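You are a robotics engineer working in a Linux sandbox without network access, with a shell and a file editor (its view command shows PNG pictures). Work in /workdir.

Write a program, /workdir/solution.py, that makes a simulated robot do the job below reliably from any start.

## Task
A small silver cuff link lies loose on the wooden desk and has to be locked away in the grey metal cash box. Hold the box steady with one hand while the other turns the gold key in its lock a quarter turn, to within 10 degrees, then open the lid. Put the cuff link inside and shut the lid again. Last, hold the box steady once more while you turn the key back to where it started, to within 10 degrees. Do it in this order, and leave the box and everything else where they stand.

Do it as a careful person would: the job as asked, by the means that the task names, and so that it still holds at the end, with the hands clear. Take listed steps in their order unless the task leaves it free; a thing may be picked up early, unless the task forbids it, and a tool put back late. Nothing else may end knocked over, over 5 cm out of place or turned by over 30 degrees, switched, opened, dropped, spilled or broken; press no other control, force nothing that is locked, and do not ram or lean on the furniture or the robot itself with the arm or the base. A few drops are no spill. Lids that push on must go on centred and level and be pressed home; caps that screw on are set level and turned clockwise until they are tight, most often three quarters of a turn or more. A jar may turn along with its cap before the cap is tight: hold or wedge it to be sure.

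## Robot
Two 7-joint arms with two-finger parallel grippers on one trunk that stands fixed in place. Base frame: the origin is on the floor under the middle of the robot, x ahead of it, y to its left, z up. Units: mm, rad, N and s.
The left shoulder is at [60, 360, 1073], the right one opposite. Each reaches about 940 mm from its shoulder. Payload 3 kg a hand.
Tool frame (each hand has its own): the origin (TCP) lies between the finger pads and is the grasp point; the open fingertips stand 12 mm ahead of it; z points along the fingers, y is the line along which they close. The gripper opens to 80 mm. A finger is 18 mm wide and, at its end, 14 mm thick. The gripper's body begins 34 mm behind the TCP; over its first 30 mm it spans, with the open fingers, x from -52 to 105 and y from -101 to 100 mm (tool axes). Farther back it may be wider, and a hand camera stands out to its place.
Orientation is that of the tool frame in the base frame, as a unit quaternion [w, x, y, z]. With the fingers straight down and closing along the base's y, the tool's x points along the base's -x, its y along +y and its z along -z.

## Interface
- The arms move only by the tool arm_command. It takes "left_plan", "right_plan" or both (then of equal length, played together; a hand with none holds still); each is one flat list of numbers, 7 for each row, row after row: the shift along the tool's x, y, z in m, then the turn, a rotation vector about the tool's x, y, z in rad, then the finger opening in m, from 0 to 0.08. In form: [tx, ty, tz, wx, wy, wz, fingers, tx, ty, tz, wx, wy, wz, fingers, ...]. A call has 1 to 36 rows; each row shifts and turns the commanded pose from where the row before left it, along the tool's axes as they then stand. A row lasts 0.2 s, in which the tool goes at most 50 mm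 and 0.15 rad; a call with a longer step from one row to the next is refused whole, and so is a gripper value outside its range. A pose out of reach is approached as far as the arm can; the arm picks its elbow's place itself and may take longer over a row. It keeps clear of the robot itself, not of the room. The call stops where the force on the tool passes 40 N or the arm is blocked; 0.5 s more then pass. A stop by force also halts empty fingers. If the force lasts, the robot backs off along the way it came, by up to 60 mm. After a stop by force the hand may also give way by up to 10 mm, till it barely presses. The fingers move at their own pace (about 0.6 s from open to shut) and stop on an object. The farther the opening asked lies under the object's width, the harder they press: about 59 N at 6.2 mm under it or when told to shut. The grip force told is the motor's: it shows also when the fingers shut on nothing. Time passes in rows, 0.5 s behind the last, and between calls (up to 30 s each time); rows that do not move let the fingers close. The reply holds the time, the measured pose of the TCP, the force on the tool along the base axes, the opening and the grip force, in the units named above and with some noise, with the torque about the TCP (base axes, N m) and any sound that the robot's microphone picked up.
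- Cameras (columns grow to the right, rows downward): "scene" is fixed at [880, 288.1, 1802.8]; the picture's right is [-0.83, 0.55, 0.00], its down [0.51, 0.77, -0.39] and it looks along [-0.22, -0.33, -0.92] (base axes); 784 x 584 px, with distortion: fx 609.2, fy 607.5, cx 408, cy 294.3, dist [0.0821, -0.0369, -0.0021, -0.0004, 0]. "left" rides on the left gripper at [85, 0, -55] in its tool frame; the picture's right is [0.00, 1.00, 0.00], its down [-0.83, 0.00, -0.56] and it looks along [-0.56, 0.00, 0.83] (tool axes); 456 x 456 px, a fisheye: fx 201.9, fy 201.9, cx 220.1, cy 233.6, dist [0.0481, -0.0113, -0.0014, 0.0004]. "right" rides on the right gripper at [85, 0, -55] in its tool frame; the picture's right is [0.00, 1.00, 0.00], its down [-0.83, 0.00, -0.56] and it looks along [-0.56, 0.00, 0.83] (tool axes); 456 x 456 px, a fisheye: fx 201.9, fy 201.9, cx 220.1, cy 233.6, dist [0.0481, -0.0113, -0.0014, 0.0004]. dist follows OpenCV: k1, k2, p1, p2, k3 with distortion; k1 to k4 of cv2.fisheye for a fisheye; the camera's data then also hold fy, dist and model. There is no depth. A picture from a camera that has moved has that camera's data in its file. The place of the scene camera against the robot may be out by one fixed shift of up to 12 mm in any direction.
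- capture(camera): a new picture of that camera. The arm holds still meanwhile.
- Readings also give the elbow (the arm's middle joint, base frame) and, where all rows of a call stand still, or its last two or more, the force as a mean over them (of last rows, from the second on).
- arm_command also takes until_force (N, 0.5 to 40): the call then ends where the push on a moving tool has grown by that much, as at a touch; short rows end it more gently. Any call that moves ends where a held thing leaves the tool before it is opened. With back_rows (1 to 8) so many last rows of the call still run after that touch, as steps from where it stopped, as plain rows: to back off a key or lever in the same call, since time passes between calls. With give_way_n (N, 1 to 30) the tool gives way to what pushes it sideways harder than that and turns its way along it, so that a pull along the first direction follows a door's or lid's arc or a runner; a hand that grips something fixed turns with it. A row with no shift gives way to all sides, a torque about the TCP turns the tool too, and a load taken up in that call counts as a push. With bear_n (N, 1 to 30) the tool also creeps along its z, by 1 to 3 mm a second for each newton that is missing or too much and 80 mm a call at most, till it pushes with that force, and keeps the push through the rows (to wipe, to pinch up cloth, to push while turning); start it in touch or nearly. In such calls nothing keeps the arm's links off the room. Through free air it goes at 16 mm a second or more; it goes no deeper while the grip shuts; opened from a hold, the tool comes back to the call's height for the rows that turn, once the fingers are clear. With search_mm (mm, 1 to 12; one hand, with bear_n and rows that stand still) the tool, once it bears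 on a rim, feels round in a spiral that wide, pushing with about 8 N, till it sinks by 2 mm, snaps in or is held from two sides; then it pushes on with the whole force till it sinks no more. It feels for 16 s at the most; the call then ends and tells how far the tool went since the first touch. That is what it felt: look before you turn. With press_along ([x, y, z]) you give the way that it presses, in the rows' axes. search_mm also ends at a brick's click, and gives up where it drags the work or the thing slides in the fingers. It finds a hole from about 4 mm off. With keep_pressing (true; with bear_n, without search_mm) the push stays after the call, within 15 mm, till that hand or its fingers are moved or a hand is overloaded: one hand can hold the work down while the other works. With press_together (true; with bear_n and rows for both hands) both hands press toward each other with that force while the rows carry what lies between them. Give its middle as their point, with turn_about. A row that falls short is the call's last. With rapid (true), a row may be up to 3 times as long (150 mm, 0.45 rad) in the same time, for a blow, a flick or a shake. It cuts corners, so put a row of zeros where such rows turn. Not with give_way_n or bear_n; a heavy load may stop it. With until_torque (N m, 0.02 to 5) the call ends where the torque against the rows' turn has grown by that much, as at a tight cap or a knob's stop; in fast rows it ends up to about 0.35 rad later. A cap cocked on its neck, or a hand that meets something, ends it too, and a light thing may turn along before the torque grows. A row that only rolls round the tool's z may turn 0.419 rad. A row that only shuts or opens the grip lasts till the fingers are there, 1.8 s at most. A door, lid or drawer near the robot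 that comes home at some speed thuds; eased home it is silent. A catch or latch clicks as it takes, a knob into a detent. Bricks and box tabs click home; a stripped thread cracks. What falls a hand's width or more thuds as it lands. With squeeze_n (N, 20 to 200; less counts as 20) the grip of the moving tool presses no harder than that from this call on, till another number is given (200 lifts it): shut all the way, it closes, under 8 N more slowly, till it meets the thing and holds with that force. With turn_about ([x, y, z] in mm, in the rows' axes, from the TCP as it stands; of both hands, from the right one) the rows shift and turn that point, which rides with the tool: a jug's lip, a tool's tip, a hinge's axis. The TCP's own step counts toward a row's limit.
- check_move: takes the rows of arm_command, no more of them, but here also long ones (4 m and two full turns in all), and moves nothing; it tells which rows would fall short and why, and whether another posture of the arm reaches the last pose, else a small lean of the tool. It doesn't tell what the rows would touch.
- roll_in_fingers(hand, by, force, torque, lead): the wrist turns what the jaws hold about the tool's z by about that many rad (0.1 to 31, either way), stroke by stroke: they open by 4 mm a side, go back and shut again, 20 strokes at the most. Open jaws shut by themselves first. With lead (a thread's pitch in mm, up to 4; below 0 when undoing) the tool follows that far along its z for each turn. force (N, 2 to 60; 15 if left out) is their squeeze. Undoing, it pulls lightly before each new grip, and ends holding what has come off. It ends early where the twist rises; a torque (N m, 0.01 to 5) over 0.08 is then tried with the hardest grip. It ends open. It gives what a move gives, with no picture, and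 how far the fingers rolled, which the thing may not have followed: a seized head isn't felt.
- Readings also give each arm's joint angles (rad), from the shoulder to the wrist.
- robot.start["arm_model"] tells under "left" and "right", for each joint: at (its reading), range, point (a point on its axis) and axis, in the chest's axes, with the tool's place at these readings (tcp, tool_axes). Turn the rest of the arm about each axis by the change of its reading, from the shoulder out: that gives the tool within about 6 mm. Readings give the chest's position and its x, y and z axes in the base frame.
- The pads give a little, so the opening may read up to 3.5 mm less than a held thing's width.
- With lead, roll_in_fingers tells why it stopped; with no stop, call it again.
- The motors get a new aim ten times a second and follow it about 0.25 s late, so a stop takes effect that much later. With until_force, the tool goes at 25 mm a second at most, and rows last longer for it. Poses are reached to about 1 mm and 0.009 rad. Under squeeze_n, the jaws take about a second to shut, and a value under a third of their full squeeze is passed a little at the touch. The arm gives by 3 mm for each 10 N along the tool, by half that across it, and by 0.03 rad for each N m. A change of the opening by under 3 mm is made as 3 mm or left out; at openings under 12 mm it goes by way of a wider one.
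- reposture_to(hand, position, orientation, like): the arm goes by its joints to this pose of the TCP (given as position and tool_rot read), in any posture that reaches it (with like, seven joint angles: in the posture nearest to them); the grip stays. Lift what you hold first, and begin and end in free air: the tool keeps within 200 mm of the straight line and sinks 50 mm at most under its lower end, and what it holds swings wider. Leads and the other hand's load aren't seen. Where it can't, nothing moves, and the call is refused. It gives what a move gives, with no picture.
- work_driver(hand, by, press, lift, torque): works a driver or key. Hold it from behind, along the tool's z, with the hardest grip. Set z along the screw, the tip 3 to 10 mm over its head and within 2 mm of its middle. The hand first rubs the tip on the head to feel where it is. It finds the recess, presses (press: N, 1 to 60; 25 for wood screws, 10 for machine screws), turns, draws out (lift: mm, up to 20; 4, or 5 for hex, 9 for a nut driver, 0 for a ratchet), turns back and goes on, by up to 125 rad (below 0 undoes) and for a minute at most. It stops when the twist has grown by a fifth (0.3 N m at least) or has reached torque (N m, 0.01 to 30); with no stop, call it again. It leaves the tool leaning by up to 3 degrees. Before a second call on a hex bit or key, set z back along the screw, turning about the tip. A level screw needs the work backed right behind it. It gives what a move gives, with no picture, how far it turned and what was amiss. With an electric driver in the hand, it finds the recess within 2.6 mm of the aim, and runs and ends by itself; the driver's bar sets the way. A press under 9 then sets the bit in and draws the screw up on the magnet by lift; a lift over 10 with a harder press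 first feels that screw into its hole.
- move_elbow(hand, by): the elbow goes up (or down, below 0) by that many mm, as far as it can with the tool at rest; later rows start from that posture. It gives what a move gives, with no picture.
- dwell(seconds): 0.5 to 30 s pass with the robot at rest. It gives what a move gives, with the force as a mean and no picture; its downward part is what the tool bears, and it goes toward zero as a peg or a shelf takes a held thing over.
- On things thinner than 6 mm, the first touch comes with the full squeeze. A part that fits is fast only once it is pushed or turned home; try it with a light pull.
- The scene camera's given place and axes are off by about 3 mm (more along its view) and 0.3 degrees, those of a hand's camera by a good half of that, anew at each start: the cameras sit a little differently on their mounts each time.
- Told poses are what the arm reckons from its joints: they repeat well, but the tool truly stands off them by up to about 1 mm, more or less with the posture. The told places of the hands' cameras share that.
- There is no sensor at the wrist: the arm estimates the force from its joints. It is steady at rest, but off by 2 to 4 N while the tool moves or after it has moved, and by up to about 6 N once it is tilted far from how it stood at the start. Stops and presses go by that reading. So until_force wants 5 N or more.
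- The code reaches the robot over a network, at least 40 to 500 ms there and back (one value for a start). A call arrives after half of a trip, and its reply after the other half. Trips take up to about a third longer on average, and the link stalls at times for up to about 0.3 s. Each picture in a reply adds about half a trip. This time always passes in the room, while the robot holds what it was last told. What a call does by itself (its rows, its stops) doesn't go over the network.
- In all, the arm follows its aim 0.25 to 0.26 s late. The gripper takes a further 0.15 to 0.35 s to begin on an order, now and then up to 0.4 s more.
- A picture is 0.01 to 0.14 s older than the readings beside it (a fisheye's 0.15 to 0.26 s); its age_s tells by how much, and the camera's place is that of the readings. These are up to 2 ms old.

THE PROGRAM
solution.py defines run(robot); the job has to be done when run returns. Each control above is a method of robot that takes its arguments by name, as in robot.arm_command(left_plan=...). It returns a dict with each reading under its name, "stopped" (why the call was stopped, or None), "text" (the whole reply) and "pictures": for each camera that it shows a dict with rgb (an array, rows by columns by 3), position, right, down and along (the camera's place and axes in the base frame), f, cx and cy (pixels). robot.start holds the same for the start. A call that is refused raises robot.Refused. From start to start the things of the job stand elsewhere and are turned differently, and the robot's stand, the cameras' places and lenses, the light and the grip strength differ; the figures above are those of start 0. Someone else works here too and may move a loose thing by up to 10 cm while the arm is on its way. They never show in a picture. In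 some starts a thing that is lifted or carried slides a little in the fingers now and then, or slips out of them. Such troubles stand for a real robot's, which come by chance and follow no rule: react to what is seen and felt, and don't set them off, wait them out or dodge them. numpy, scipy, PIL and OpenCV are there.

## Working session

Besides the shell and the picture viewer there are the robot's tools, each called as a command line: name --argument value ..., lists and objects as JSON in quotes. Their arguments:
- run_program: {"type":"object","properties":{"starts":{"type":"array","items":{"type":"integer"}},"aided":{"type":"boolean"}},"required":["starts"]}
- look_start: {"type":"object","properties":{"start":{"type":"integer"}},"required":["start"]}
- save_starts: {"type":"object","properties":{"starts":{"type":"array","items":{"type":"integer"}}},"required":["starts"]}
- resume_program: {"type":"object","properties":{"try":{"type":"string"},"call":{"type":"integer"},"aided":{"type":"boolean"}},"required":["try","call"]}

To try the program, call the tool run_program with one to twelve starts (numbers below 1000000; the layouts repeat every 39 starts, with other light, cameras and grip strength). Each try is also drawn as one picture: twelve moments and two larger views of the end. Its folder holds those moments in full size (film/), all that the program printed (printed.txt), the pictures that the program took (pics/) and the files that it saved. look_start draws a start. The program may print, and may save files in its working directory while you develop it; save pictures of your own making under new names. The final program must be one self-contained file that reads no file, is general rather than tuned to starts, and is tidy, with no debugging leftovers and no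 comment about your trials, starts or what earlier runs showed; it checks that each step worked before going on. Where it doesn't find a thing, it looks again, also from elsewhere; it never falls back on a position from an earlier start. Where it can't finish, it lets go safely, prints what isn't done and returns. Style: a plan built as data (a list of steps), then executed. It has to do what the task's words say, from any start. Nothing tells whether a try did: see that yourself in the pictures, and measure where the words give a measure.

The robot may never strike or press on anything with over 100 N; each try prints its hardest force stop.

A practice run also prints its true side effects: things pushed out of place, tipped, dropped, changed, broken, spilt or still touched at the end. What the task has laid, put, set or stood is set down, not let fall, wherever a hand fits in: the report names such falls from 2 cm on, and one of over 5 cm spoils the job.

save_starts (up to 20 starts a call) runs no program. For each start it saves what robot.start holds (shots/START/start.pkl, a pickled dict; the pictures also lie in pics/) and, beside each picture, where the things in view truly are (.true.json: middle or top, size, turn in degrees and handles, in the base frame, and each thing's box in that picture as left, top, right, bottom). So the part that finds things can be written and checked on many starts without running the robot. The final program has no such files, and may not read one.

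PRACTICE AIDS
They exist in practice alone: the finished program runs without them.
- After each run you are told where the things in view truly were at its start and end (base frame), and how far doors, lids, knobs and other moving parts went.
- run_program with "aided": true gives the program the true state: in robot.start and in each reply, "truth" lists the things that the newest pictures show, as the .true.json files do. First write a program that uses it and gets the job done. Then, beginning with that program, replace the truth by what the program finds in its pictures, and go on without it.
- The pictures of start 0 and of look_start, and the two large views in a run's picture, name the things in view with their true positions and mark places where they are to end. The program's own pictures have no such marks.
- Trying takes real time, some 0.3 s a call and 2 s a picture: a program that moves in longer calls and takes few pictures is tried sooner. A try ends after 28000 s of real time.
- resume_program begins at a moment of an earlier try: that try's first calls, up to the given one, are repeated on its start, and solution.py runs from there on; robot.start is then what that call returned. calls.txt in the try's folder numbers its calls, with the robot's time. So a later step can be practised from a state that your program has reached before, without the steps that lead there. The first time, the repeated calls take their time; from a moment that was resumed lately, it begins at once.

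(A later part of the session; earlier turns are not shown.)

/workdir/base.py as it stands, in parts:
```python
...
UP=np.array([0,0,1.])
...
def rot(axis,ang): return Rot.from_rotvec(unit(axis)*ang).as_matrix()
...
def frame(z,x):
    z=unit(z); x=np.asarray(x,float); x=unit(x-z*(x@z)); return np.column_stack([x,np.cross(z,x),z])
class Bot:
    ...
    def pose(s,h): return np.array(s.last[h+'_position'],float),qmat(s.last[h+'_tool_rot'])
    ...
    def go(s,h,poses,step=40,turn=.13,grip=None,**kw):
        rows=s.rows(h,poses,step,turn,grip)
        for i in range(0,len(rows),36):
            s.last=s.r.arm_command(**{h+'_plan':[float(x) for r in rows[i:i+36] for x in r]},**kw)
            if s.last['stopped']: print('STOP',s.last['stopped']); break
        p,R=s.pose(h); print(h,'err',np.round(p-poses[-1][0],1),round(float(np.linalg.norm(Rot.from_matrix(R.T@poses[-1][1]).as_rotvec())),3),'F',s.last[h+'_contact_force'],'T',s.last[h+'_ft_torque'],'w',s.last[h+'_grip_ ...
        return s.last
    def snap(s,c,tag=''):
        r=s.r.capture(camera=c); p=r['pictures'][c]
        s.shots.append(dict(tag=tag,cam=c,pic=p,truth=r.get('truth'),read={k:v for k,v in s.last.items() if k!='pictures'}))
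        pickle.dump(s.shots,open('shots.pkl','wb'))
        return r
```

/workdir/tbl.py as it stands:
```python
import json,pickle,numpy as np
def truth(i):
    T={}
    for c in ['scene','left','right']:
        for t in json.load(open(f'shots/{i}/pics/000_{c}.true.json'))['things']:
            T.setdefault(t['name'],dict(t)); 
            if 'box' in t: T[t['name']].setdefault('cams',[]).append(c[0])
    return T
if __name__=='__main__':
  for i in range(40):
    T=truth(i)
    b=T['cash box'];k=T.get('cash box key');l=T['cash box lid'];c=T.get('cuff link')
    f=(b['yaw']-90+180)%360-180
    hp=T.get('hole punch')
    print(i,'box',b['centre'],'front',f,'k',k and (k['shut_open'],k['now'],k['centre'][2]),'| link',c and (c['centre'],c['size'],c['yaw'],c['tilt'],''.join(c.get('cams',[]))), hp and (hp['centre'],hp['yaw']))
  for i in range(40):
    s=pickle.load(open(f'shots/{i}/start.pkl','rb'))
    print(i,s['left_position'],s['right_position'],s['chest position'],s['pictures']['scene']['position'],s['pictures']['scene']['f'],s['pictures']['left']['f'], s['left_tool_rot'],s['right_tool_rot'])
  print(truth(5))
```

View /workdir/v/a.jpg

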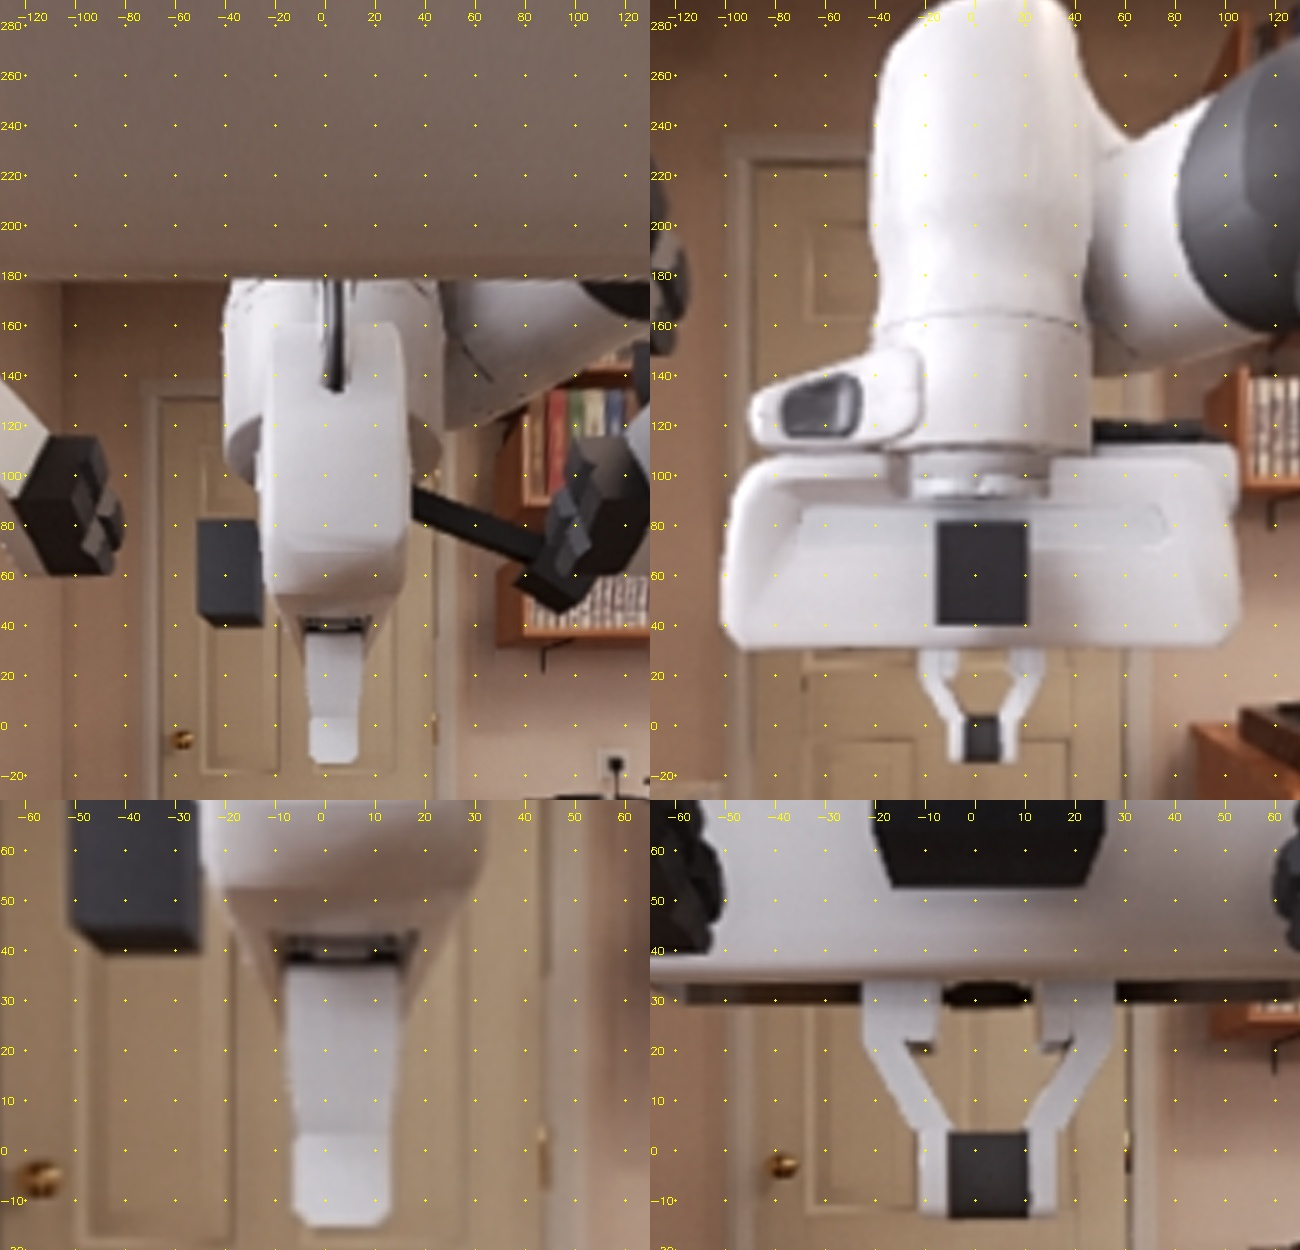

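```bash
cd /workdir; cat >> base.py <<'E'
def tr(r):
    T={t['name']:t for t in r.get('truth',[])}
    return {n[-3:]:(T[n].get('now'),T[n]['centre']) for n in('cash box','cash box key','cash box lid') if n in T}
class Box:
    def __init__(s,T):
        T={t['name']:t for t in T}; b=T['cash box']; a=np.radians(b['yaw']-90)
        s.o=np.array(b['centre'])-[0,0,26.4]; s.R=rot(UP,a); s.link=np.array(T['cuff link']['centre']) if 'cuff link' in T else None
    def p(s,*v): return s.o+s.R@np.array(v,float)
    def f(s,z,x): return s.R@frame(z,x)
    def loc(s,p): return np.round(s.R.T@(np.array(p)-s.o),1)
E
cat base.py > solution.py; cat >> solution.py <<'E'
def run(robot):
    b=Bot(robot); B=Box(robot.start['truth'])
    def show(h,r,tag=''):
        print('   ',tag,'tcp',B.loc(r[h+'_position']),'F',np.round(B.R.T@r[h+'_contact_force'],1),tr(r),r['stopped'],[l for l in r['text'].split('\n') if 'ound' in l])
    h='right'; R=B.f(-UP,[1,0,0])
    for xy in ((0,0),(40,0),(65,0),(40,90),(-30,90)):
        b.go(h,[(B.p(*xy,125),R)],grip=0)
        r=b.go(h,[(B.p(*xy,80),R)],step=3,until_force=6); show(h,r,str(xy))
        b.go(h,[(B.p(*xy,125),R)])
    R=B.f([0,-.45,-1],[1,0,0])
    b.go(h,[(B.p(-30,85,125),R)])
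    r=b.go(h,[(B.p(-30,85,80),R)],step=3,until_force=6); show(h,r)
    b.last=r=robot.arm_command(right_plan=[0,0,0,0,0,0,0]*6,bear_n=15,keep_pressing=True,press_along=list(R.T@-UP)); show(h,r,'press'); print(r['text'][:300])
    h='left'; be=np.radians(25); R=B.f([-np.sin(be),0,-np.cos(be)],[1,0,0])
    def tip(X,Y,Z): return (B.p(X,Y,Z)-R@np.array([9,0,12.]),R)
    b.go(h,[tip(160,-40,120),tip(104,-25,70),tip(104,-25,38)],grip=0)
    for y in range(-18,4,3):
        r=b.go(h,[tip(104,y,38)],step=1.5); show(h,r,f'y{y}')
    r=b.snap(h); print(tr(r))
    r=b.go(h,[tip(104,0,28)],step=1,until_force=12); show(h,r,'down'); show('right',r)
    r=b.snap(h); print(tr(r))
E
```

```text
(no output)
```

run_program --starts '[32]' --aided true

```text
start 32: the program ran to its end; ended at 50 s after 30 calls; force stops 1, the hardest at 79 N; side effects: cash box lid is still touched; cash box key is still touched; picture: runs/005_start32/film.png
truly, at the start (base frame, mm): cash box middle [664.0, 6.0, 787.0], turned -61.0 degrees; cash box key middle [579.0, -41.0, 793.0], turned to 0.0 degrees (shut 0.0, open 90.0); cash box lid middle [662.0, 5.0, 837.0], turned to -0.0 degrees (shut 0.0, open 105.0); cuff link middle [638.0, 443.0, 768.0], turned 63.0 degrees; hole punch lever middle [635.0, -280.0, 818.0], turned to -0.0 degrees (shut 0.0, open 16.0); gift receipt card middle [710.0, 200.0, 760.0], turned -93.0 degrees; invoice card middle [710.0, 345.0, 760.0], turned -86.0 degrees
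truly, at the end (base frame, mm): cash box middle [669.0, -2.0, 787.0], turned -57.0 degrees; cash box key middle [587.0, -55.0, 793.0], turned to 0.2 degrees (shut 0.0, open 90.0); cash box lid middle [667.0, -3.0, 836.0], turned to -0.0 degrees (shut 0.0, open 105.0); cuff link middle [638.0, 443.0, 768.0], turned 63.0 degrees; hole punch lever middle [635.0, -280.0, 818.0], turned to -0.0 degrees (shut 0.0, open 16.0); hole punch middle [645.0, -280.0, 779.0], turned -90.0 degrees; gift receipt card middle [710.0, 200.0, 760.0], turned -93.0 degrees; top drawer middle [718.0, -130.0, 538.0], slid to 0.0 (shut 0.0, open 315.0); ink pad middle [870.0, 220.0, 767.0], turned -90.0 degrees; desk lamp middle [941.0, -270.0, 988.0], turned -90.0 degrees; stamps drawer middle [1062.0, 18.0, 801.0], slid to 0.0 (shut 0.0, open 150.0); old cards drawer middle [1061.0, 153.0, 896.0], slid to 0.0 (shut 0.0, open 150.0); desk lamp switch middle [1013.0, -316.0, 782.0], slid to -0.0 (shut 0.0, open 2.0); spare drawer middle [1061.0, 153.0, 801.0], slid to 0.0 (shut 0.0, open 150.0); second drawer middle [718.0, -130.0, 442.0], slid to 0.0 (shut 0.0, open 315.0); donated stamp middle [870.0, 320.0, 800.0], turned -90.0 degrees
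truly, parts that move: cash box key turns from 0 (shut) to 90 (open) degrees: 0 at the start, 0 to 0.2 on the way, 0.2 at the end; cash box lid turns from 0 (shut) to 105 (open) degrees: -0 at the start, -0 to -0 on the way, -0 at the end; hole punch lever turns from 0 (shut) to 16 (open) degrees: -0 at the start, -0 to -0 on the way, -0 at the end; top drawer slides from 0 (shut) to 315 (open) mm: 0 at the start, 0 to 0 on the way, 0 at the end; blocks drawer slides from 0 (shut) to 150 (open) mm: 0 at the start, 0 to 0 on the way, 0 at the end; stamps drawer slides from 0 (shut) to 150 (open) mm: 0 at the start, 0 to 0 on the way, 0 at the end; slides drawer slides from 0 (shut) to 150 (open) mm: 0 at the start, 0 to 0 on the way, 0 at the end; old cards drawer slides from 0 (shut) to 150 (open) mm: 0 at the start, 0 to 0 on the way, 0 at the end
]
left err [-1.   1.3  0.2] 0.008 F [-3.4, 4.8, 2.2] T [-0.12, 0.31, -0.08] w 0.0 q [0.37, 0.674, 0.37, 1.873, -1.038, 0.74, 1.986]
    y-12 tcp [101.2 -13.7  52.9] F [ 0.6 -5.8  2.2] {'box': (None, [665.0, 6.0, 787.0]), 'key': (0.0, [580.0, -41.0, 793.0]), 'lid': (-0.0, [663.0, 5.0, 837.0])} None []
left err [-0.3 -0.   0.3] 0.003 F [-3.6, 6.2, 2.3] T [-0.18, 0.41, -0.19] w 0.0 q [0.377, 0.682, 0.367, 1.857, -1.04, 0.744, 1.991]
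    y-9 tcp [101.2  -9.1  53. ] F [ 0.1 -7.2  2.3] {'box': (None, [666.0, 4.0, 787.0]), 'key': (0.0, [582.0, -45.0, 793.0]), 'lid': (-0.0, [664.0, 3.0, 837.0])} None []
left err [-0.1  0.1  0.4] 0.01 F [-5.3, 7.7, 4.6] T [-0.3, 0.24, -0.13] w 0.0 q [0.384, 0.689, 0.365, 1.845, -1.042, 0.754, 1.983]
    y-6 tcp [101.   -6.1  53.1] F [ 0.9 -9.3  4.6] {'box': (None, [667.0, 3.0, 787.0]), 'key': (0.0, [583.0, -48.0, 793.0]), 'lid': (-0.0, [665.0, 1.0, 837.0])} None []
left err [ 0.3 -1.  -0.2] 0.007 F [-4.9, 5.2, 2.5] T [-0.17, 0.21, -0.27] w 0.0 q [0.386, 0.698, 0.365, 1.833, -1.038, 0.747, 1.99]
    y-3 tcp [101.1  -2.   52.5] F [ 1.8 -6.9  2.5] {'box': (None, [668.0, 0.0, 787.0]), 'key': (0.1, [585.0, -52.0, 793.0]), 'lid': (-0.0, [666.0, -1.0, 836.0])} None []
left err [-0.2  0.2 -0.3] 0.003 F [-5.5, 6.5, 2.4] T [-0.26, 0.22, -0.19] w 0.0 q [0.391, 0.702, 0.365, 1.824, -1.04, 0.756, 1.983]
    y0 tcp [101.   -0.3  52.4] F [ 1.7 -8.4  2.4] {'box': (None, [669.0, -1.0, 787.0]), 'key': (0.1, [586.0, -53.0, 793.0]), 'lid': (-0.0, [667.0, -2.0, 836.0])} None []
left err [-0.8  0.9 -0.4] 0.002 F [-5.4, 6.4, 1.2] T [-0.26, 0.22, -0.17] w 0.0 q [0.393, 0.707, 0.365, 1.815, -1.033, 0.761, 1.977]
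    y3 tcp [101.1   1.8  52.3] F [ 1.6 -8.2  1.2] {'box': (None, [669.0, -2.0, 787.0]), 'key': (0.2, [587.0, -55.0, 793.0]), 'lid': (-0.0, [667.0, -3.0, 836.0])} None []
{'box': (None, [669.0, -2.0, 787.0]), 'key': (0.2, [587.0, -55.0, 793.0]), 'lid': (-0.0, [667.0, -3.0, 836.0])}
left err [ 1.5 -0.7  2.4] 0.01 F [-3.5, 4.7, 6.4] T [0.01, 0.04, 0.14] w 0.0 q [0.394, 0.721, 0.358, 1.812, -1.04, 0.745, 1.991]
    down tcp [100.    1.3  45.1] F [ 0.8 -5.8  6.4] {'box': (None, [669.0, -2.0, 787.0]), 'key': (0.2, [587.0, -55.0, 793.0]), 'lid': (-0.0, [667.0, -3.0, 836.0])} None []
     tcp [-30.3  85.8  99.4] F [0.  2.1 1.8] {'box': (None, [669.0, -2.0, 787.0]), 'key': (0.2, [587.0, -55.0, 793.0]), 'lid': (-0.0, [667.0, -3.0, 836.0])} None []
{'box': (None, [669.0, -2.0, 787.0]), 'key': (0.2, [587.0, -55.0, 793.0]), 'lid': (-0.0, [667.0, -3.0, 836.0])}
```

```bash
cd /workdir; cut -c1-130 runs/005_start32/printed.txt | grep -v "^right err" | head -32
```

```text
STOP stopped in row 10 (right hand): the force on the tool changed by as much as was asked; the commanded pose now lies on the row
    (0, 0) tcp [  0.4   0.5 104. ] F [ 0.4  1.7 -0.3] {'box': (None, [664.0, 6.0, 787.0]), 'key': (0.0, [579.0, -41.0, 793.0]), 'l
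STOP stopped in row 12 (right hand): the force on the tool changed by as much as was asked; the commanded pose now lies on the row
    (40, 0) tcp [39.9  0.  95.7] F [-0.   0.1  0.2] {'box': (None, [664.0, 6.0, 787.0]), 'key': (0.0, [579.0, -41.0, 793.0]), 'lid
STOP stopped in row 13 (right hand): the force on the tool changed by as much as was asked; the commanded pose now lies on the row
    (65, 0) tcp [65.3  0.2 95.6] F [ 0.1  0.3 -1.1] {'box': (None, [664.0, 6.0, 787.0]), 'key': (0.0, [579.0, -41.0, 793.0]), 'lid
STOP stopped in row 12 (right hand): the force on the tool changed by as much as was asked; the commanded pose now lies on the row
    (40, 90) tcp [39.5 90.7 95.5] F [-0.  -0.2  0. ] {'box': (None, [664.0, 6.0, 787.0]), 'key': (0.0, [579.0, -41.0, 793.0]), 'li
STOP stopped in row 13 (right hand): the force on the tool changed by as much as was asked; the commanded pose now lies on the row
    (-30, 90) tcp [-31.4  89.6  95.5] F [-2.8  0.1 -0.6] {'box': (None, [664.0, 6.0, 787.0]), 'key': (0.0, [579.0, -41.0, 793.0]),
STOP stopped in row 12 (right hand): the force on the tool changed by as much as was asked; the commanded pose now lies on the row
     tcp [-29.9  84.7  99.5] F [ 1.4 -0.2  1.9] {'box': (None, [664.0, 6.0, 787.0]), 'key': (0.0, [579.0, -41.0, 793.0]), 'lid': (
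    press tcp [-29.8  84.5  98.1] F [ 7.4 -0.8 14.6] {'box': (None, [664.0, 6.0, 787.0]), 'key': (0.0, [579.0, -41.0, 793.0]), 'li
t: 32.7
left_position: [472.0, 262.0, 1128.1]
left_tool_rot: [0.001, -0.001, 1.0, -0.001]
left_contact_force: [0.5, -0.5, 1.4]
left_mean force: [0.62, -0.39, 1.51]
left_ft_torque: [0.01, 0.23, -0.05]
left_grip_width: 80.0
left_grip_force: 0.1
left_joint angles: [0.084, -0.419, 0.131, 2.353, 0.058, 1
STOP stopped in row 13 (left hand): the force on the tool passed its limit at 79 N (the readings are from after the stop); the com
left err [-0.8 -1.6 19.1] 0.006 F [-0.3, 0.9, 1.9] T [-0.22, 0.15, -0.18] w 10.1 q [0.349, 0.613, 0.387, 1.925, -1.026, 0.745, 1.9
left err [0.4 1.3 0.1] 0.005 F [1.7, -0.3, 1.0] T [-0.2, 0.22, 0.06] w 0.0 q [0.365, 0.661, 0.365, 1.895, -1.056, 0.719, 2.005]
    y-18 tcp [100.  -18.9  52.8] F [-1.3  1.1  1. ] {'box': (None, [665.0, 6.0, 787.0]), 'key': (0.0, [580.0, -41.0, 793.0]), 'lid
left err [-0.3 -0.5  0.1] 0.006 F [1.3, 0.9, -1.0] T [-0.24, 0.3, -0.12] w 0.0 q [0.375, 0.67, 0.363, 1.88, -1.054, 0.737, 2.004]
    y-15 tcp [101.4 -14.7  52.8] F [-1.6 -0.2 -1. ] {'box': (None, [665.0, 6.0, 787.0]), 'key': (0.0, [580.0, -41.0, 793.0]), 'lid
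left err [-1.   1.3  0.2] 0.008 F [-3.4, 4.8, 2.2] T [-0.12, 0.31, -0.08] w 0.0 q [0.37, 0.674, 0.37, 1.873, -1.038, 0.74, 1.986]
    y-12 tcp [101.2 -13.7  52.9] F [ 0.6 -5.8  2.2] {'box': (None, [665.0, 6.0, 787.0]), 'key': (0.0, [580.0, -41.0, 793.0]), 'lid
left err [-0.3 -0.   0.3] 0.003 F [-3.6, 6.2, 2.3] T [-0.18, 0.41, -0.19] w 0.0 q [0.377, 0.682, 0.367, 1.857, -1.04, 0.744, 1.991
    y-9 tcp [101.2  -9.1  53. ] F [ 0.1 -7.2  2.3] {'box': (None, [666.0, 4.0, 787.0]), 'key': (0.0, [582.0, -45.0, 793.0]), 'lid'
```

```bash
cd /workdir; cat runs/005_start32/calls.txt | sed -n 17,22p; grep -n "79 N" runs/005_start32/printed.txt | cut -c1-400; ls runs/005_start32/film
```

```text
17 30.9 s arm_command
18 32.7 s arm_command
19 36.0 s arm_command
20 39.4 s arm_command
21 40.6 s arm_command
22 41.6 s arm_command
40:STOP stopped in row 13 (left hand): the force on the tool passed its limit at 79 N (the readings are from after the stop); the commanded pose is now the measured one
00_0s.png
01_5s.png
02_11s.png
03_11s.png
04_17s.png
05_22s.png
06_28s.png
07_36s.png
08_42s.png
09_42s.png
10_48s.png
11_50s.png
```

View /workdir/runs/005_start32/film.png

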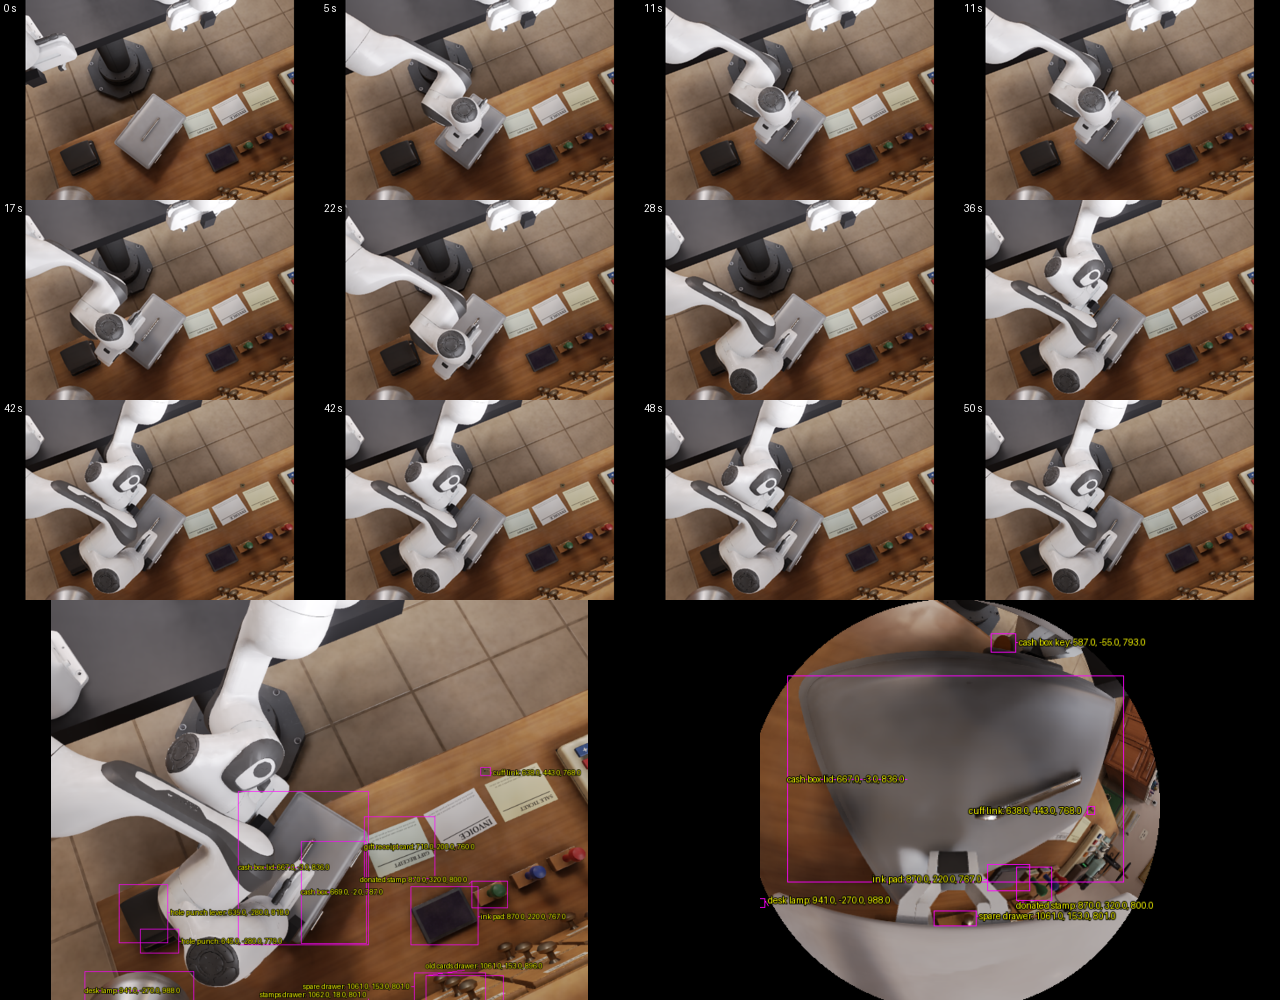

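```bash
cd /workdir; sed -i "s/^        p,R=s.pose(h); print(h,'err'.*$/        p,R=s.pose(h)\n        if np.linalg.norm(p-poses[-1][0])>3 and not s.last['stopped']: print(h,'err',np.round(p-poses[-1][0],1),s.last['text'][:200])/; s/print('STOP',s.last\['stopped'\])/print('STOP',s.last['stopped'][:100])/; s/return {n\[-3:\]:(T\[n\].get('now'),T\[n\]\['centre'\])/return {n[-3:]:T[n].get('now',T[n]['centre'])/" base.py
cat base.py > solution.py; cat >> solution.py <<'E'
def run(robot):
    b=Bot(robot); B=Box(robot.start['truth'])
    def show(h,r,tag=''):
        print('   ',tag,'tcp',B.loc(r[h+'_position']),'F',np.round(B.R.T@r[h+'_contact_force'],1),'w',r[h+'_grip_width'],*tr(r).values(),[l for l in r['text'].split('\n') if 'ound' in l])
    h='right'
    R=B.f([0,-.3,-1],[1,0,0])
    b.go(h,[(B.p(-30,85,135),R)],grip=0)
    r=b.go(h,[(B.p(-30,85,80),R)],step=5,until_force=6); show(h,r)
    b.last=r=robot.arm_command(right_plan=[0,0,0,0,0,0,0]*6,bear_n=25,keep_pressing=True,press_along=list(R.T@-UP)); show(h,r,'press')
    h='left'; be=np.radians(15); R=B.f([-np.sin(be),0,-np.cos(be)],[1,0,0])
    def tip(X,Y,Z): return (B.p(X,Y,Z)-R@np.array([0,0,12.]),R)
    b.go(h,[tip(160,-40,120),tip(110,-25,55)],grip=0)
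    b.go(h,[tip(100,-25,40)],step=5)
    for y in range(-16,0,2):
        r=b.go(h,[tip(100,y,40)],step=1); show(h,r,f'y{y}')
    show('right',r)
    for z in (38,36,34,32):
        r=b.go(h,[tip(100,-2,z)],step=1); show(h,r,f'z{z}')
    b.go(h,[tip(100,-2,46)],step=4);b.go(h,[tip(100,10,46)],step=4)
    for z in (42,40,38,36,34,32):
        r=b.go(h,[tip(100,10,z)],step=1); show(h,r,f'z{z}')
    show('right',r)
    r=b.go(h,[tip(102,10,46),tip(140,0,70)],step=5); show(h,r)
    r=b.snap(h); print(tr(r))
E
```

```text
(no output)
```

run_program --starts '[32]' --aided true

```text
start 32: the program ran to its end; ended at 50 s after 27 calls; force stops 1, the hardest at 40 N; side effects: cash box lid is still touched; picture: runs/006_start32/film.png
truly, at the start (base frame, mm): cash box middle [664.0, 6.0, 787.0], turned -61.0 degrees; cash box key middle [579.0, -41.0, 793.0], turned to 0.0 degrees (shut 0.0, open 90.0); cash box lid middle [662.0, 5.0, 837.0], turned to -0.0 degrees (shut 0.0, open 105.0); cuff link middle [638.0, 443.0, 768.0], turned 63.0 degrees; hole punch lever middle [635.0, -280.0, 818.0], turned to -0.0 degrees (shut 0.0, open 16.0); gift receipt card middle [710.0, 200.0, 760.0], turned -93.0 degrees; invoice card middle [710.0, 345.0, 760.0], turned -86.0 degrees
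truly, at the end (base frame, mm): cash box middle [667.0, -7.0, 787.0], turned -54.0 degrees; cash box key middle [588.0, -64.0, 793.0], turned to 7.2 degrees (shut 0.0, open 90.0); cash box lid middle [666.0, -8.0, 836.0], turned to -0.0 degrees (shut 0.0, open 105.0); cuff link middle [638.0, 443.0, 768.0], turned 63.0 degrees; hole punch lever middle [635.0, -280.0, 818.0], turned to -0.0 degrees (shut 0.0, open 16.0); hole punch middle [645.0, -280.0, 779.0], turned -90.0 degrees; gift receipt card middle [710.0, 200.0, 760.0], turned -93.0 degrees; ink pad middle [870.0, 220.0, 767.0], turned -90.0 degrees; top drawer middle [718.0, -130.0, 538.0], slid to 0.0 (shut 0.0, open 315.0); desk lamp middle [941.0, -270.0, 988.0], turned -90.0 degrees; stamps drawer middle [1062.0, 18.0, 801.0], slid to 0.0 (shut 0.0, open 150.0); desk lamp switch middle [1013.0, -316.0, 782.0], slid to -0.0 (shut 0.0, open 2.0); old cards drawer middle [1061.0, 153.0, 896.0], slid to 0.0 (shut 0.0, open 150.0); spare drawer middle [1061.0, 153.0, 801.0], slid to 0.0 (shut 0.0, open 150.0); donated stamp middle [870.0, 320.0, 800.0], turned -90.0 degrees; thread drawer middle [1061.0, 153.0, 991.0], slid to 0.0 (shut 0.0, open 150.0)
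truly, parts that move: cash box key turns from 0 (shut) to 90 (open) degrees: 0 at the start, 0 to 7.2 on the way, 7.2 at the end; cash box lid turns from 0 (shut) to 105 (open) degrees: -0 at the start, -0 to 0.1 on the way, -0 at the end; hole punch lever turns from 0 (shut) to 16 (open) degrees: -0 at the start, -0 to -0 on the way, -0 at the end; blocks drawer slides from 0 (shut) to 150 (open) mm: 0 at the start, 0 to 0 on the way, 0 at the end; stamps drawer slides from 0 (shut) to 150 (open) mm: 0 at the start, 0 to 0 on the way, 0 at the end; slides drawer slides from 0 (shut) to 150 (open) mm: 0 at the start, 0 to 0 on the way, 0 at the end; top drawer slides from 0 (shut) to 315 (open) mm: 0 at the start, 0 to 0 on the way, 0 at the end; old cards drawer slides from 0 (shut) to 150 (open) mm: 0 at the start, 0 to 0 on the way, 0 at the end
t: [0.122, -0.246, 0.961, 0.036]
left_contact_force: [0.0, 4.4, -3.1]
left_ft_torque: [-0.24, 0.2, -0.25]
left_grip_width: 0.0
left_grip_force:
left err [-1.3 -1.4  3. ] t: 34.9
left_position: [577.4, -54.1, 817.2]
left_tool_rot: [0.13, -0.248, 0.96, 0.031]
left_contact_force: [-7.8, 2.8, 1.8]
left_ft_torque: [-0.11, 0.41, -0.02]
left_grip_width: 0.0
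left_grip_force: 
    z42 tcp [104.9  10.6  56.6] F [ 5.5 -6.2  1.8] w 0.0 [666.0, -7.0, 787.0] 0.9 -0.0 []
left err [ 0.1 -1.9  4.5] t: 36.7
left_position: [578.8, -54.6, 816.7]
left_tool_rot: [0.128, -0.246, 0.96, 0.032]
left_contact_force: [-8.6, 1.1, 9.2]
left_ft_torque: [-0.08, 0.44, 0.01]
left_grip_width: 0.0
left_grip_force: 
    z40 tcp [103.9  11.7  56.1] F [ 7.  -5.1  9.2] w 0.0 [666.0, -7.0, 787.0] 0.9 -0.0 []
left err [ 0.4 -2.1  5.5] t: 38.6
left_position: [579.1, -54.8, 815.7]
left_tool_rot: [0.126, -0.248, 0.96, 0.029]
left_contact_force: [-11.3, 1.6, 19.1]
left_ft_torque: [-0.2, 0.32, -0.01]
left_grip_width: 0.0
left_grip_force
    z38 tcp [103.7  12.   55.1] F [ 9.1 -6.9 19.1] w 0.0 [666.0, -7.0, 787.0] 0.9 -0.0 []
left err [ 0.4 -1.8  6.1] t: 40.9
left_position: [579.1, -54.5, 814.3]
left_tool_rot: [0.13, -0.249, 0.959, 0.027]
left_contact_force: [-11.5, -1.6, 27.9]
left_ft_torque: [-0.36, 0.23, -0.07]
left_grip_width: 0.0
left_grip_for
    z36 tcp [103.6  11.8  53.7] F [10.8 -4.2 27.9] w 0.0 [666.0, -7.0, 787.0] 1.0 -0.0 []
left err [  0.2   4.2 -11.1] t: 43.3
left_position: [578.9, -48.5, 795.1]
left_tool_rot: [0.126, -0.253, 0.959, 0.036]
left_contact_force: [-8.2, -1.0, 8.8]
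left_ft_torque: [0.1, -0.02, 0.16]
left_grip_width: 0.0
left_grip_force:
    z34 tcp [100.9   6.4  34.5] F [ 7.7 -3.1  8.8] w 0.0 [667.0, -6.0, 787.0] 7.2 -0.0 []
left err [ 0.7  3.2 -7.8] t: 46.0
left_position: [579.4, -49.5, 796.4]
left_tool_rot: [0.122, -0.247, 0.961, 0.038]
left_contact_force: [-6.6, 1.3, -5.2]
left_ft_torque: [-0.09, -0.1, 0.05]
left_grip_width: 0.0
left_grip_force
    z32 tcp [100.9   7.5  35.8] F [ 5.1 -4.3 -5.2] w 0.0 [667.0, -7.0, 787.0] 7.2 0.1 []
     tcp [-33.2  90.1  98.5] F [0.5 3.6 4.4] w 0.0 [667.0, -7.0, 787.0] 7.2 0.1 []
left err [ 1.6 -0.3  3. ] t: 49.7
left_position: [540.4, -63.7, 845.2]
left_tool_rot: [0.129, -0.247, 0.96, 0.033]
left_contact_force: [1.9, 1.7, 0.2]
left_ft_torque: [-0.1, 0.29, -0.04]
left_grip_width: 0.0
left_grip_force: 3
     tcp [141.9   1.   84.6] F [-2.5 -0.6  0.2] w 0.0 [667.0, -7.0, 787.0] 7.2 -0.0 []
{'box': [667.0, -7.0, 787.0], 'key': 7.2, 'lid': -0.0}
```

```bash
cd /workdir; cut -c1-150 $(ls -d runs/* | tail -1)/printed.txt | head -12
```

```text
STOP stopped in row 11 (right hand): the force on the tool changed by as much as was asked; the commanded
     tcp [-29.8  85.9  98.7] F [ 0.3 -0.1 -0.3] w 0.0 [664.0, 6.0, 787.0] 0.0 -0.0 []
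    press tcp [-29.9  85.7  95.9] F [13.4 -0.8 25. ] w 0.0 [664.0, 6.0, 787.0] 0.0 -0.0 []
    y-16 tcp [102.4 -15.9  51.9] F [ 0.9 -1.3  0.3] w 0.0 [664.0, 6.0, 787.0] 0.0 -0.0 []
    y-14 tcp [102.2 -14.2  51.6] F [ 0.1 -1.7  1.4] w 0.0 [664.0, 6.0, 787.0] 0.0 -0.0 []
    y-12 tcp [102.5 -13.6  51.8] F [-2.8 -5.9  2.6] w 0.0 [664.0, 6.0, 787.0] 0.0 -0.0 []
    y-10 tcp [102.7 -11.2  51.8] F [ -1.8 -10.4   4.1] w 0.0 [665.0, 5.0, 787.0] 0.0 -0.0 []
    y-8 tcp [103.3  -9.1  51.7] F [  0.5 -14.1   3.5] w 0.0 [664.0, 4.0, 787.0] 0.1 -0.0 []
    y-6 tcp [104.4  -6.1  51.9] F [  1.1 -15.4   5.2] w 0.0 [664.0, 2.0, 787.0] 0.1 -0.0 []
STOP stopped in row 3 (right hand): the force on the tool passed its limit at 40 N (the readings are from
    y-4 tcp [104.3  -4.9  50.8] F [-1.7 -1.2  1.2] w 0.0 [665.0, 0.0, 787.0] 0.8 -0.0 []
    y-2 tcp [103.8  -3.3  51.5] F [ 1.1 -3.6  0.3] w 0.0 [665.0, 0.0, 787.0] 0.8 -0.0 []
```

```bash
cd /workdir; sed -i "s/>3 and not s.last\['stopped'\]: print(h,'err',np.round(p-poses\[-1\]\[0\],1),s.last\['text'\]\[:200\])/>8 and not s.last['stopped']: print(h,'err',np.round(p-poses[-1][0],1))/" base.py
cat base.py > solution.py; cat >> solution.py <<'E'
def run(robot):
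    b=Bot(robot); B=Box(robot.start['truth'])
    def show(h,r,tag=''):
        print(tag,B.loc(r[h+'_position']),'F',np.round(B.R.T@r[h+'_contact_force'],1),'T',np.round(B.R.T@r[h+'_ft_torque'],2),'w',r[h+'_grip_width'],r[h+'_grip_force'],*list(tr(r).values())[1:],*[l for l in r['text'].split('\n') if 'ound' in l])
    h='left'; be=np.radians(15); R=frame([-np.sin(be),0,-np.cos(be)],[1,0,0])
    def at(ph,back=6,X=101):
        Q=rot([-1,0,0],np.radians(ph))@R
        return B.p(X,0,33)-B.R@Q[:,2]*back,B.R@Q
    b.go(h,[(B.p(170,0,120),B.R@R),at(0,20,125)],grip=20)
    r=b.go(h,[at(0)],step=5); show(h,r)
    r=b.go(h,[at(0)],grip=0); show(h,r)
    for ph in (2,4,6,8,12,16,20,25,30,28,26,24,20,15,10,5,0,-3,5,15,30):
        r=b.go(h,[at(ph)],turn=.03); show(h,r,f'ph{ph}')
    print(tr(r))
    r=b.go(h,[at(30)],grip=20); show(h,r)
    b.go(h,[at(30,20,130),at(0,20,150)],step=10)
    b.snap(h)
E
```

```text
(no output)
```

run_program --starts '[32]' --aided true

```text
start 32: the program ran to its end; ended at 37 s after 27 calls; force stops 0; side effects: none; picture: runs/007_start32/film.png
truly, at the start (base frame, mm): cash box middle [664.0, 6.0, 787.0], turned -61.0 degrees; cash box key middle [579.0, -41.0, 793.0], turned to 0.0 degrees (shut 0.0, open 90.0); cash box lid middle [662.0, 5.0, 837.0], turned to -0.0 degrees (shut 0.0, open 105.0); cuff link middle [638.0, 443.0, 768.0], turned 63.0 degrees; hole punch lever middle [635.0, -280.0, 818.0], turned to -0.0 degrees (shut 0.0, open 16.0); gift receipt card middle [710.0, 200.0, 760.0], turned -93.0 degrees; invoice card middle [710.0, 345.0, 760.0], turned -86.0 degrees
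truly, at the end (base frame, mm): cash box middle [663.0, 6.0, 787.0], turned -61.0 degrees; cash box key middle [578.0, -42.0, 793.0], turned to 27.1 degrees (shut 0.0, open 90.0); cash box lid middle [661.0, 4.0, 837.0], turned to -0.0 degrees (shut 0.0, open 105.0); cuff link middle [638.0, 443.0, 768.0], turned 63.0 degrees; hole punch lever middle [635.0, -280.0, 818.0], turned to -0.0 degrees (shut 0.0, open 16.0); hole punch middle [645.0, -280.0, 779.0], turned -90.0 degrees; gift receipt card middle [710.0, 200.0, 760.0], turned -93.0 degrees; top drawer middle [718.0, -130.0, 538.0], slid to 0.0 (shut 0.0, open 315.0); second drawer middle [718.0, -130.0, 442.0], slid to 0.0 (shut 0.0, open 315.0); ink pad middle [870.0, 220.0, 767.0], turned -90.0 degrees
truly, parts that move: cash box key turns from 0 (shut) to 90 (open) degrees: 0 at the start, 0 to 27.7 on the way, 27.1 at the end; cash box lid turns from 0 (shut) to 105 (open) degrees: -0 at the start, -0 to -0 on the way, -0 at the end; hole punch lever turns from 0 (shut) to 16 (open) degrees: -0 at the start, -0 to -0 on the way, -0 at the end; top drawer slides from 0 (shut) to 315 (open) mm: 0 at the start, 0 to 0 on the way, 0 at the end; second drawer slides from 0 (shut) to 315 (open) mm: 0 at the start, 0 to 0 on the way, 0 at the end
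 [102.5  -0.8  38.9] F [ 0.7 -1.3  0.3] T [ 0.05 -0.07 -0.04] w 19.7 0.2 0.0 -0.0
 [102.3   0.7  39. ] F [ 0.1 -1.4  0. ] T [ 0.03 -0.21  0.05] w 2.1 47.9 0.0 -0.0
ph2 [102.3   0.7  39. ] F [-1.6  2.1  0.1] T [ 0.09 -0.2  -0.06] w 2.1 48.4 1.0 -0.0
ph4 [102.6   0.2  38.9] F [-3.2  1.9  0.8] T [ 0.12 -0.35 -0.03] w 2.1 47.8 3.5 -0.0
ph6 [103.1   0.2  39.1] F [ 0.1 -0.7  1.1] T [-0.03 -0.07 -0.06] w 2.1 48.0 5.9 -0.0
ph8 [103.2   0.3  39. ] F [-0.2 -2.3  2.6] T [ 0.05 -0.01 -0.28] w 2.1 48.5 7.7 -0.0
ph12 [103.2   0.8  39.1] F [ 3.5 -2.3  3.7] T [ 0.07 -0.18 -0.11] w 2.1 47.9 11.7 -0.0
ph16 [102.8   1.7  38.3] F [ 4.  -7.4  5.6] T [ 0.14 -0.02  0.07] w 2.3 47.9 15.8 -0.0
ph20 [102.7   2.1  38.5] F [ 3.6 -4.   3.9] T [-0.04  0.01  0.12] w 2.1 48.4 19.4 -0.0
ph25 [102.5   2.6  38.9] F [ 4.7 -7.2  4. ] T [0.54 0.07 0.07] w 2.1 48.5 23.5 -0.0
ph30 [102.    4.1  39.4] F [ 5.3 -7.8  8.9] T [1.84 0.34 0.09] w 2.3 48.0 27.2 -0.0
ph28 [102.    3.8  38.8] F [ 1.9 -2.7  6.8] T [ 1.16 -0.    0.15] w 2.3 47.7 27.5 -0.0
ph26 [101.7   2.8  38.5] F [0.6 4.6 5.3] T [0.31 0.41 0.05] w 2.3 47.7 27.7 -0.0
ph24 [101.8   2.6  38.7] F [-0.7  5.9  6.6] T [-0.2   0.94 -0.56] w 2.1 48.3 25.9 -0.0
ph20 [101.9   2.1  38.5] F [-3.5  4.   5.7] T [-0.44  0.46 -0.42] w 2.3 47.7 20.5 -0.0
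ph15 [101.8   1.5  38.7] F [-3.5  5.4  8. ] T [-0.13  0.1  -0.44] w 2.1 47.9 15.3 -0.0
ph10 [102.2   0.5  38.8] F [-4.2  4.5  7.5] T [-0.36 -0.24 -0.46] w 2.3 48.0 10.5 -0.0
ph5 [102.7   0.4  38.5] F [-6.5  3.1  8.9] T [-0.35 -0.42 -0.57] w 2.3 47.8 5.2 -0.0
ph0 [102.5  -0.5  38.7] F [-7.3  5.3  6. ] T [-0.4  -0.61 -0.52] w 2.3 48.0 0.2 -0.0
ph-3 [102.6  -0.7  38.6] F [-6.   3.9  6.7] T [-0.83 -0.1  -0.55] w 2.5 48.4 -0.0 -0.0
ph5 [102.7  -0.3  38.6] F [-3.  -0.7  8.9] T [ 0.17  0.1  -0.37] w 2.3 47.9 3.0 -0.0
ph15 [103.1   0.9  38.6] F [-1.9 -4.8 10.3] T [-0.08 -0.05 -0.49] w 2.3 48.3 14.6 -0.0
ph30 [103.5   3.1  38.9] F [ 2.  -9.7 12.7] T [ 1.55  0.13 -0.27] w 2.3 47.5 26.6 -0.0
{'box': [664.0, 6.0, 787.0], 'key': 26.6, 'lid': -0.0}
 [103.1   3.5  41. ] F [  3.8 -11.1  19.2] T [ 1.17  0.42 -0.06] w 20.4 0.0 27.1 -0.0
```

```bash
cd /workdir; cut -c1-150 $(ls -d runs/* | tail -1)/printed.txt | head -12
```

```text
 [102.5  -0.8  38.9] F [ 0.7 -1.3  0.3] T [ 0.05 -0.07 -0.04] w 19.7 0.2 0.0 -0.0
 [102.3   0.7  39. ] F [ 0.1 -1.4  0. ] T [ 0.03 -0.21  0.05] w 2.1 47.9 0.0 -0.0
ph2 [102.3   0.7  39. ] F [-1.6  2.1  0.1] T [ 0.09 -0.2  -0.06] w 2.1 48.4 1.0 -0.0
ph4 [102.6   0.2  38.9] F [-3.2  1.9  0.8] T [ 0.12 -0.35 -0.03] w 2.1 47.8 3.5 -0.0
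ph6 [103.1   0.2  39.1] F [ 0.1 -0.7  1.1] T [-0.03 -0.07 -0.06] w 2.1 48.0 5.9 -0.0
ph8 [103.2   0.3  39. ] F [-0.2 -2.3  2.6] T [ 0.05 -0.01 -0.28] w 2.1 48.5 7.7 -0.0
ph12 [103.2   0.8  39.1] F [ 3.5 -2.3  3.7] T [ 0.07 -0.18 -0.11] w 2.1 47.9 11.7 -0.0
ph16 [102.8   1.7  38.3] F [ 4.  -7.4  5.6] T [ 0.14 -0.02  0.07] w 2.3 47.9 15.8 -0.0
ph20 [102.7   2.1  38.5] F [ 3.6 -4.   3.9] T [-0.04  0.01  0.12] w 2.1 48.4 19.4 -0.0
ph25 [102.5   2.6  38.9] F [ 4.7 -7.2  4. ] T [0.54 0.07 0.07] w 2.1 48.5 23.5 -0.0
ph30 [102.    4.1  39.4] F [ 5.3 -7.8  8.9] T [1.84 0.34 0.09] w 2.3 48.0 27.2 -0.0
ph28 [102.    3.8  38.8] F [ 1.9 -2.7  6.8] T [ 1.16 -0.    0.15] w 2.3 47.7 27.5 -0.0
```

```bash
cd /workdir
cat base.py > solution.py; cat >> solution.py <<'E'
def corners(x,y,z): return [(a,b,c) for a in x for b in y for c in z]
V=np.array(corners((-9,9),(-54,54),(12,))+corners((-17,17),(-101,101),(-34,))+corners((-32,32),(-101,101),(-85,))+corners((-52,),(-17,17),(-42,-78))+corners((76,105),(-17,17),(-45,-70)),float)
def run(robot):
    b=Bot(robot); h='left'; out=[]
    for az,tilts in ((0,(0,10,22,40,55)),(45,(15,30,50)),(90,(5,15,30,40,55,70)),(135,(30,50,65)),(180,(20,40,58,72))):
        for t in tilts:
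            R=rot([0,1,0],-np.radians(t))@frame(-UP,[-1,0,0])@rot(UP,np.radians(az))
            W=V@R.T; low=W[W[:,2]<W[:,2].min()+1].mean(0)
            P=np.array([662,430,760.])-low
            p0,R0=b.pose(h)
            b.go(h,[(p0+UP*(30 if p0[2]<1000 else 0),R0),(P+UP*90,R),(P+UP*14,R)],step=20)
            r=b.go(h,[(P-UP*12,R)],step=2,until_force=6)
            p,Rm=b.pose(h); d=Rm.T@-UP
            print(az,t,np.round(d,3),'support',round(p[2]-760,1),'model',round((V@d).max(),1),'F',r[h+'_contact_force'][2],r[h+'_joint angles'] if not r['stopped'] else '')
    for c in ('scene','left','right'):
        b.go(h,[(np.array([700,100,1050.]),frame(-UP,[-1,0,0]))]) if c=='scene' else 0
        for t in b.snap(c)['truth']:
            if 'size' in t: print('T',t['name'],t['centre'],t['size'],t['yaw'],t['foot_top_z'])
E
sed -i "s/print('STOP',s.last\['stopped'\]\[:100\])/(None if 'as was asked' in s.last['stopped'] else print('STOP',s.last['stopped'][:100]))/" base.py solution.py
```

```text
(no output)
```

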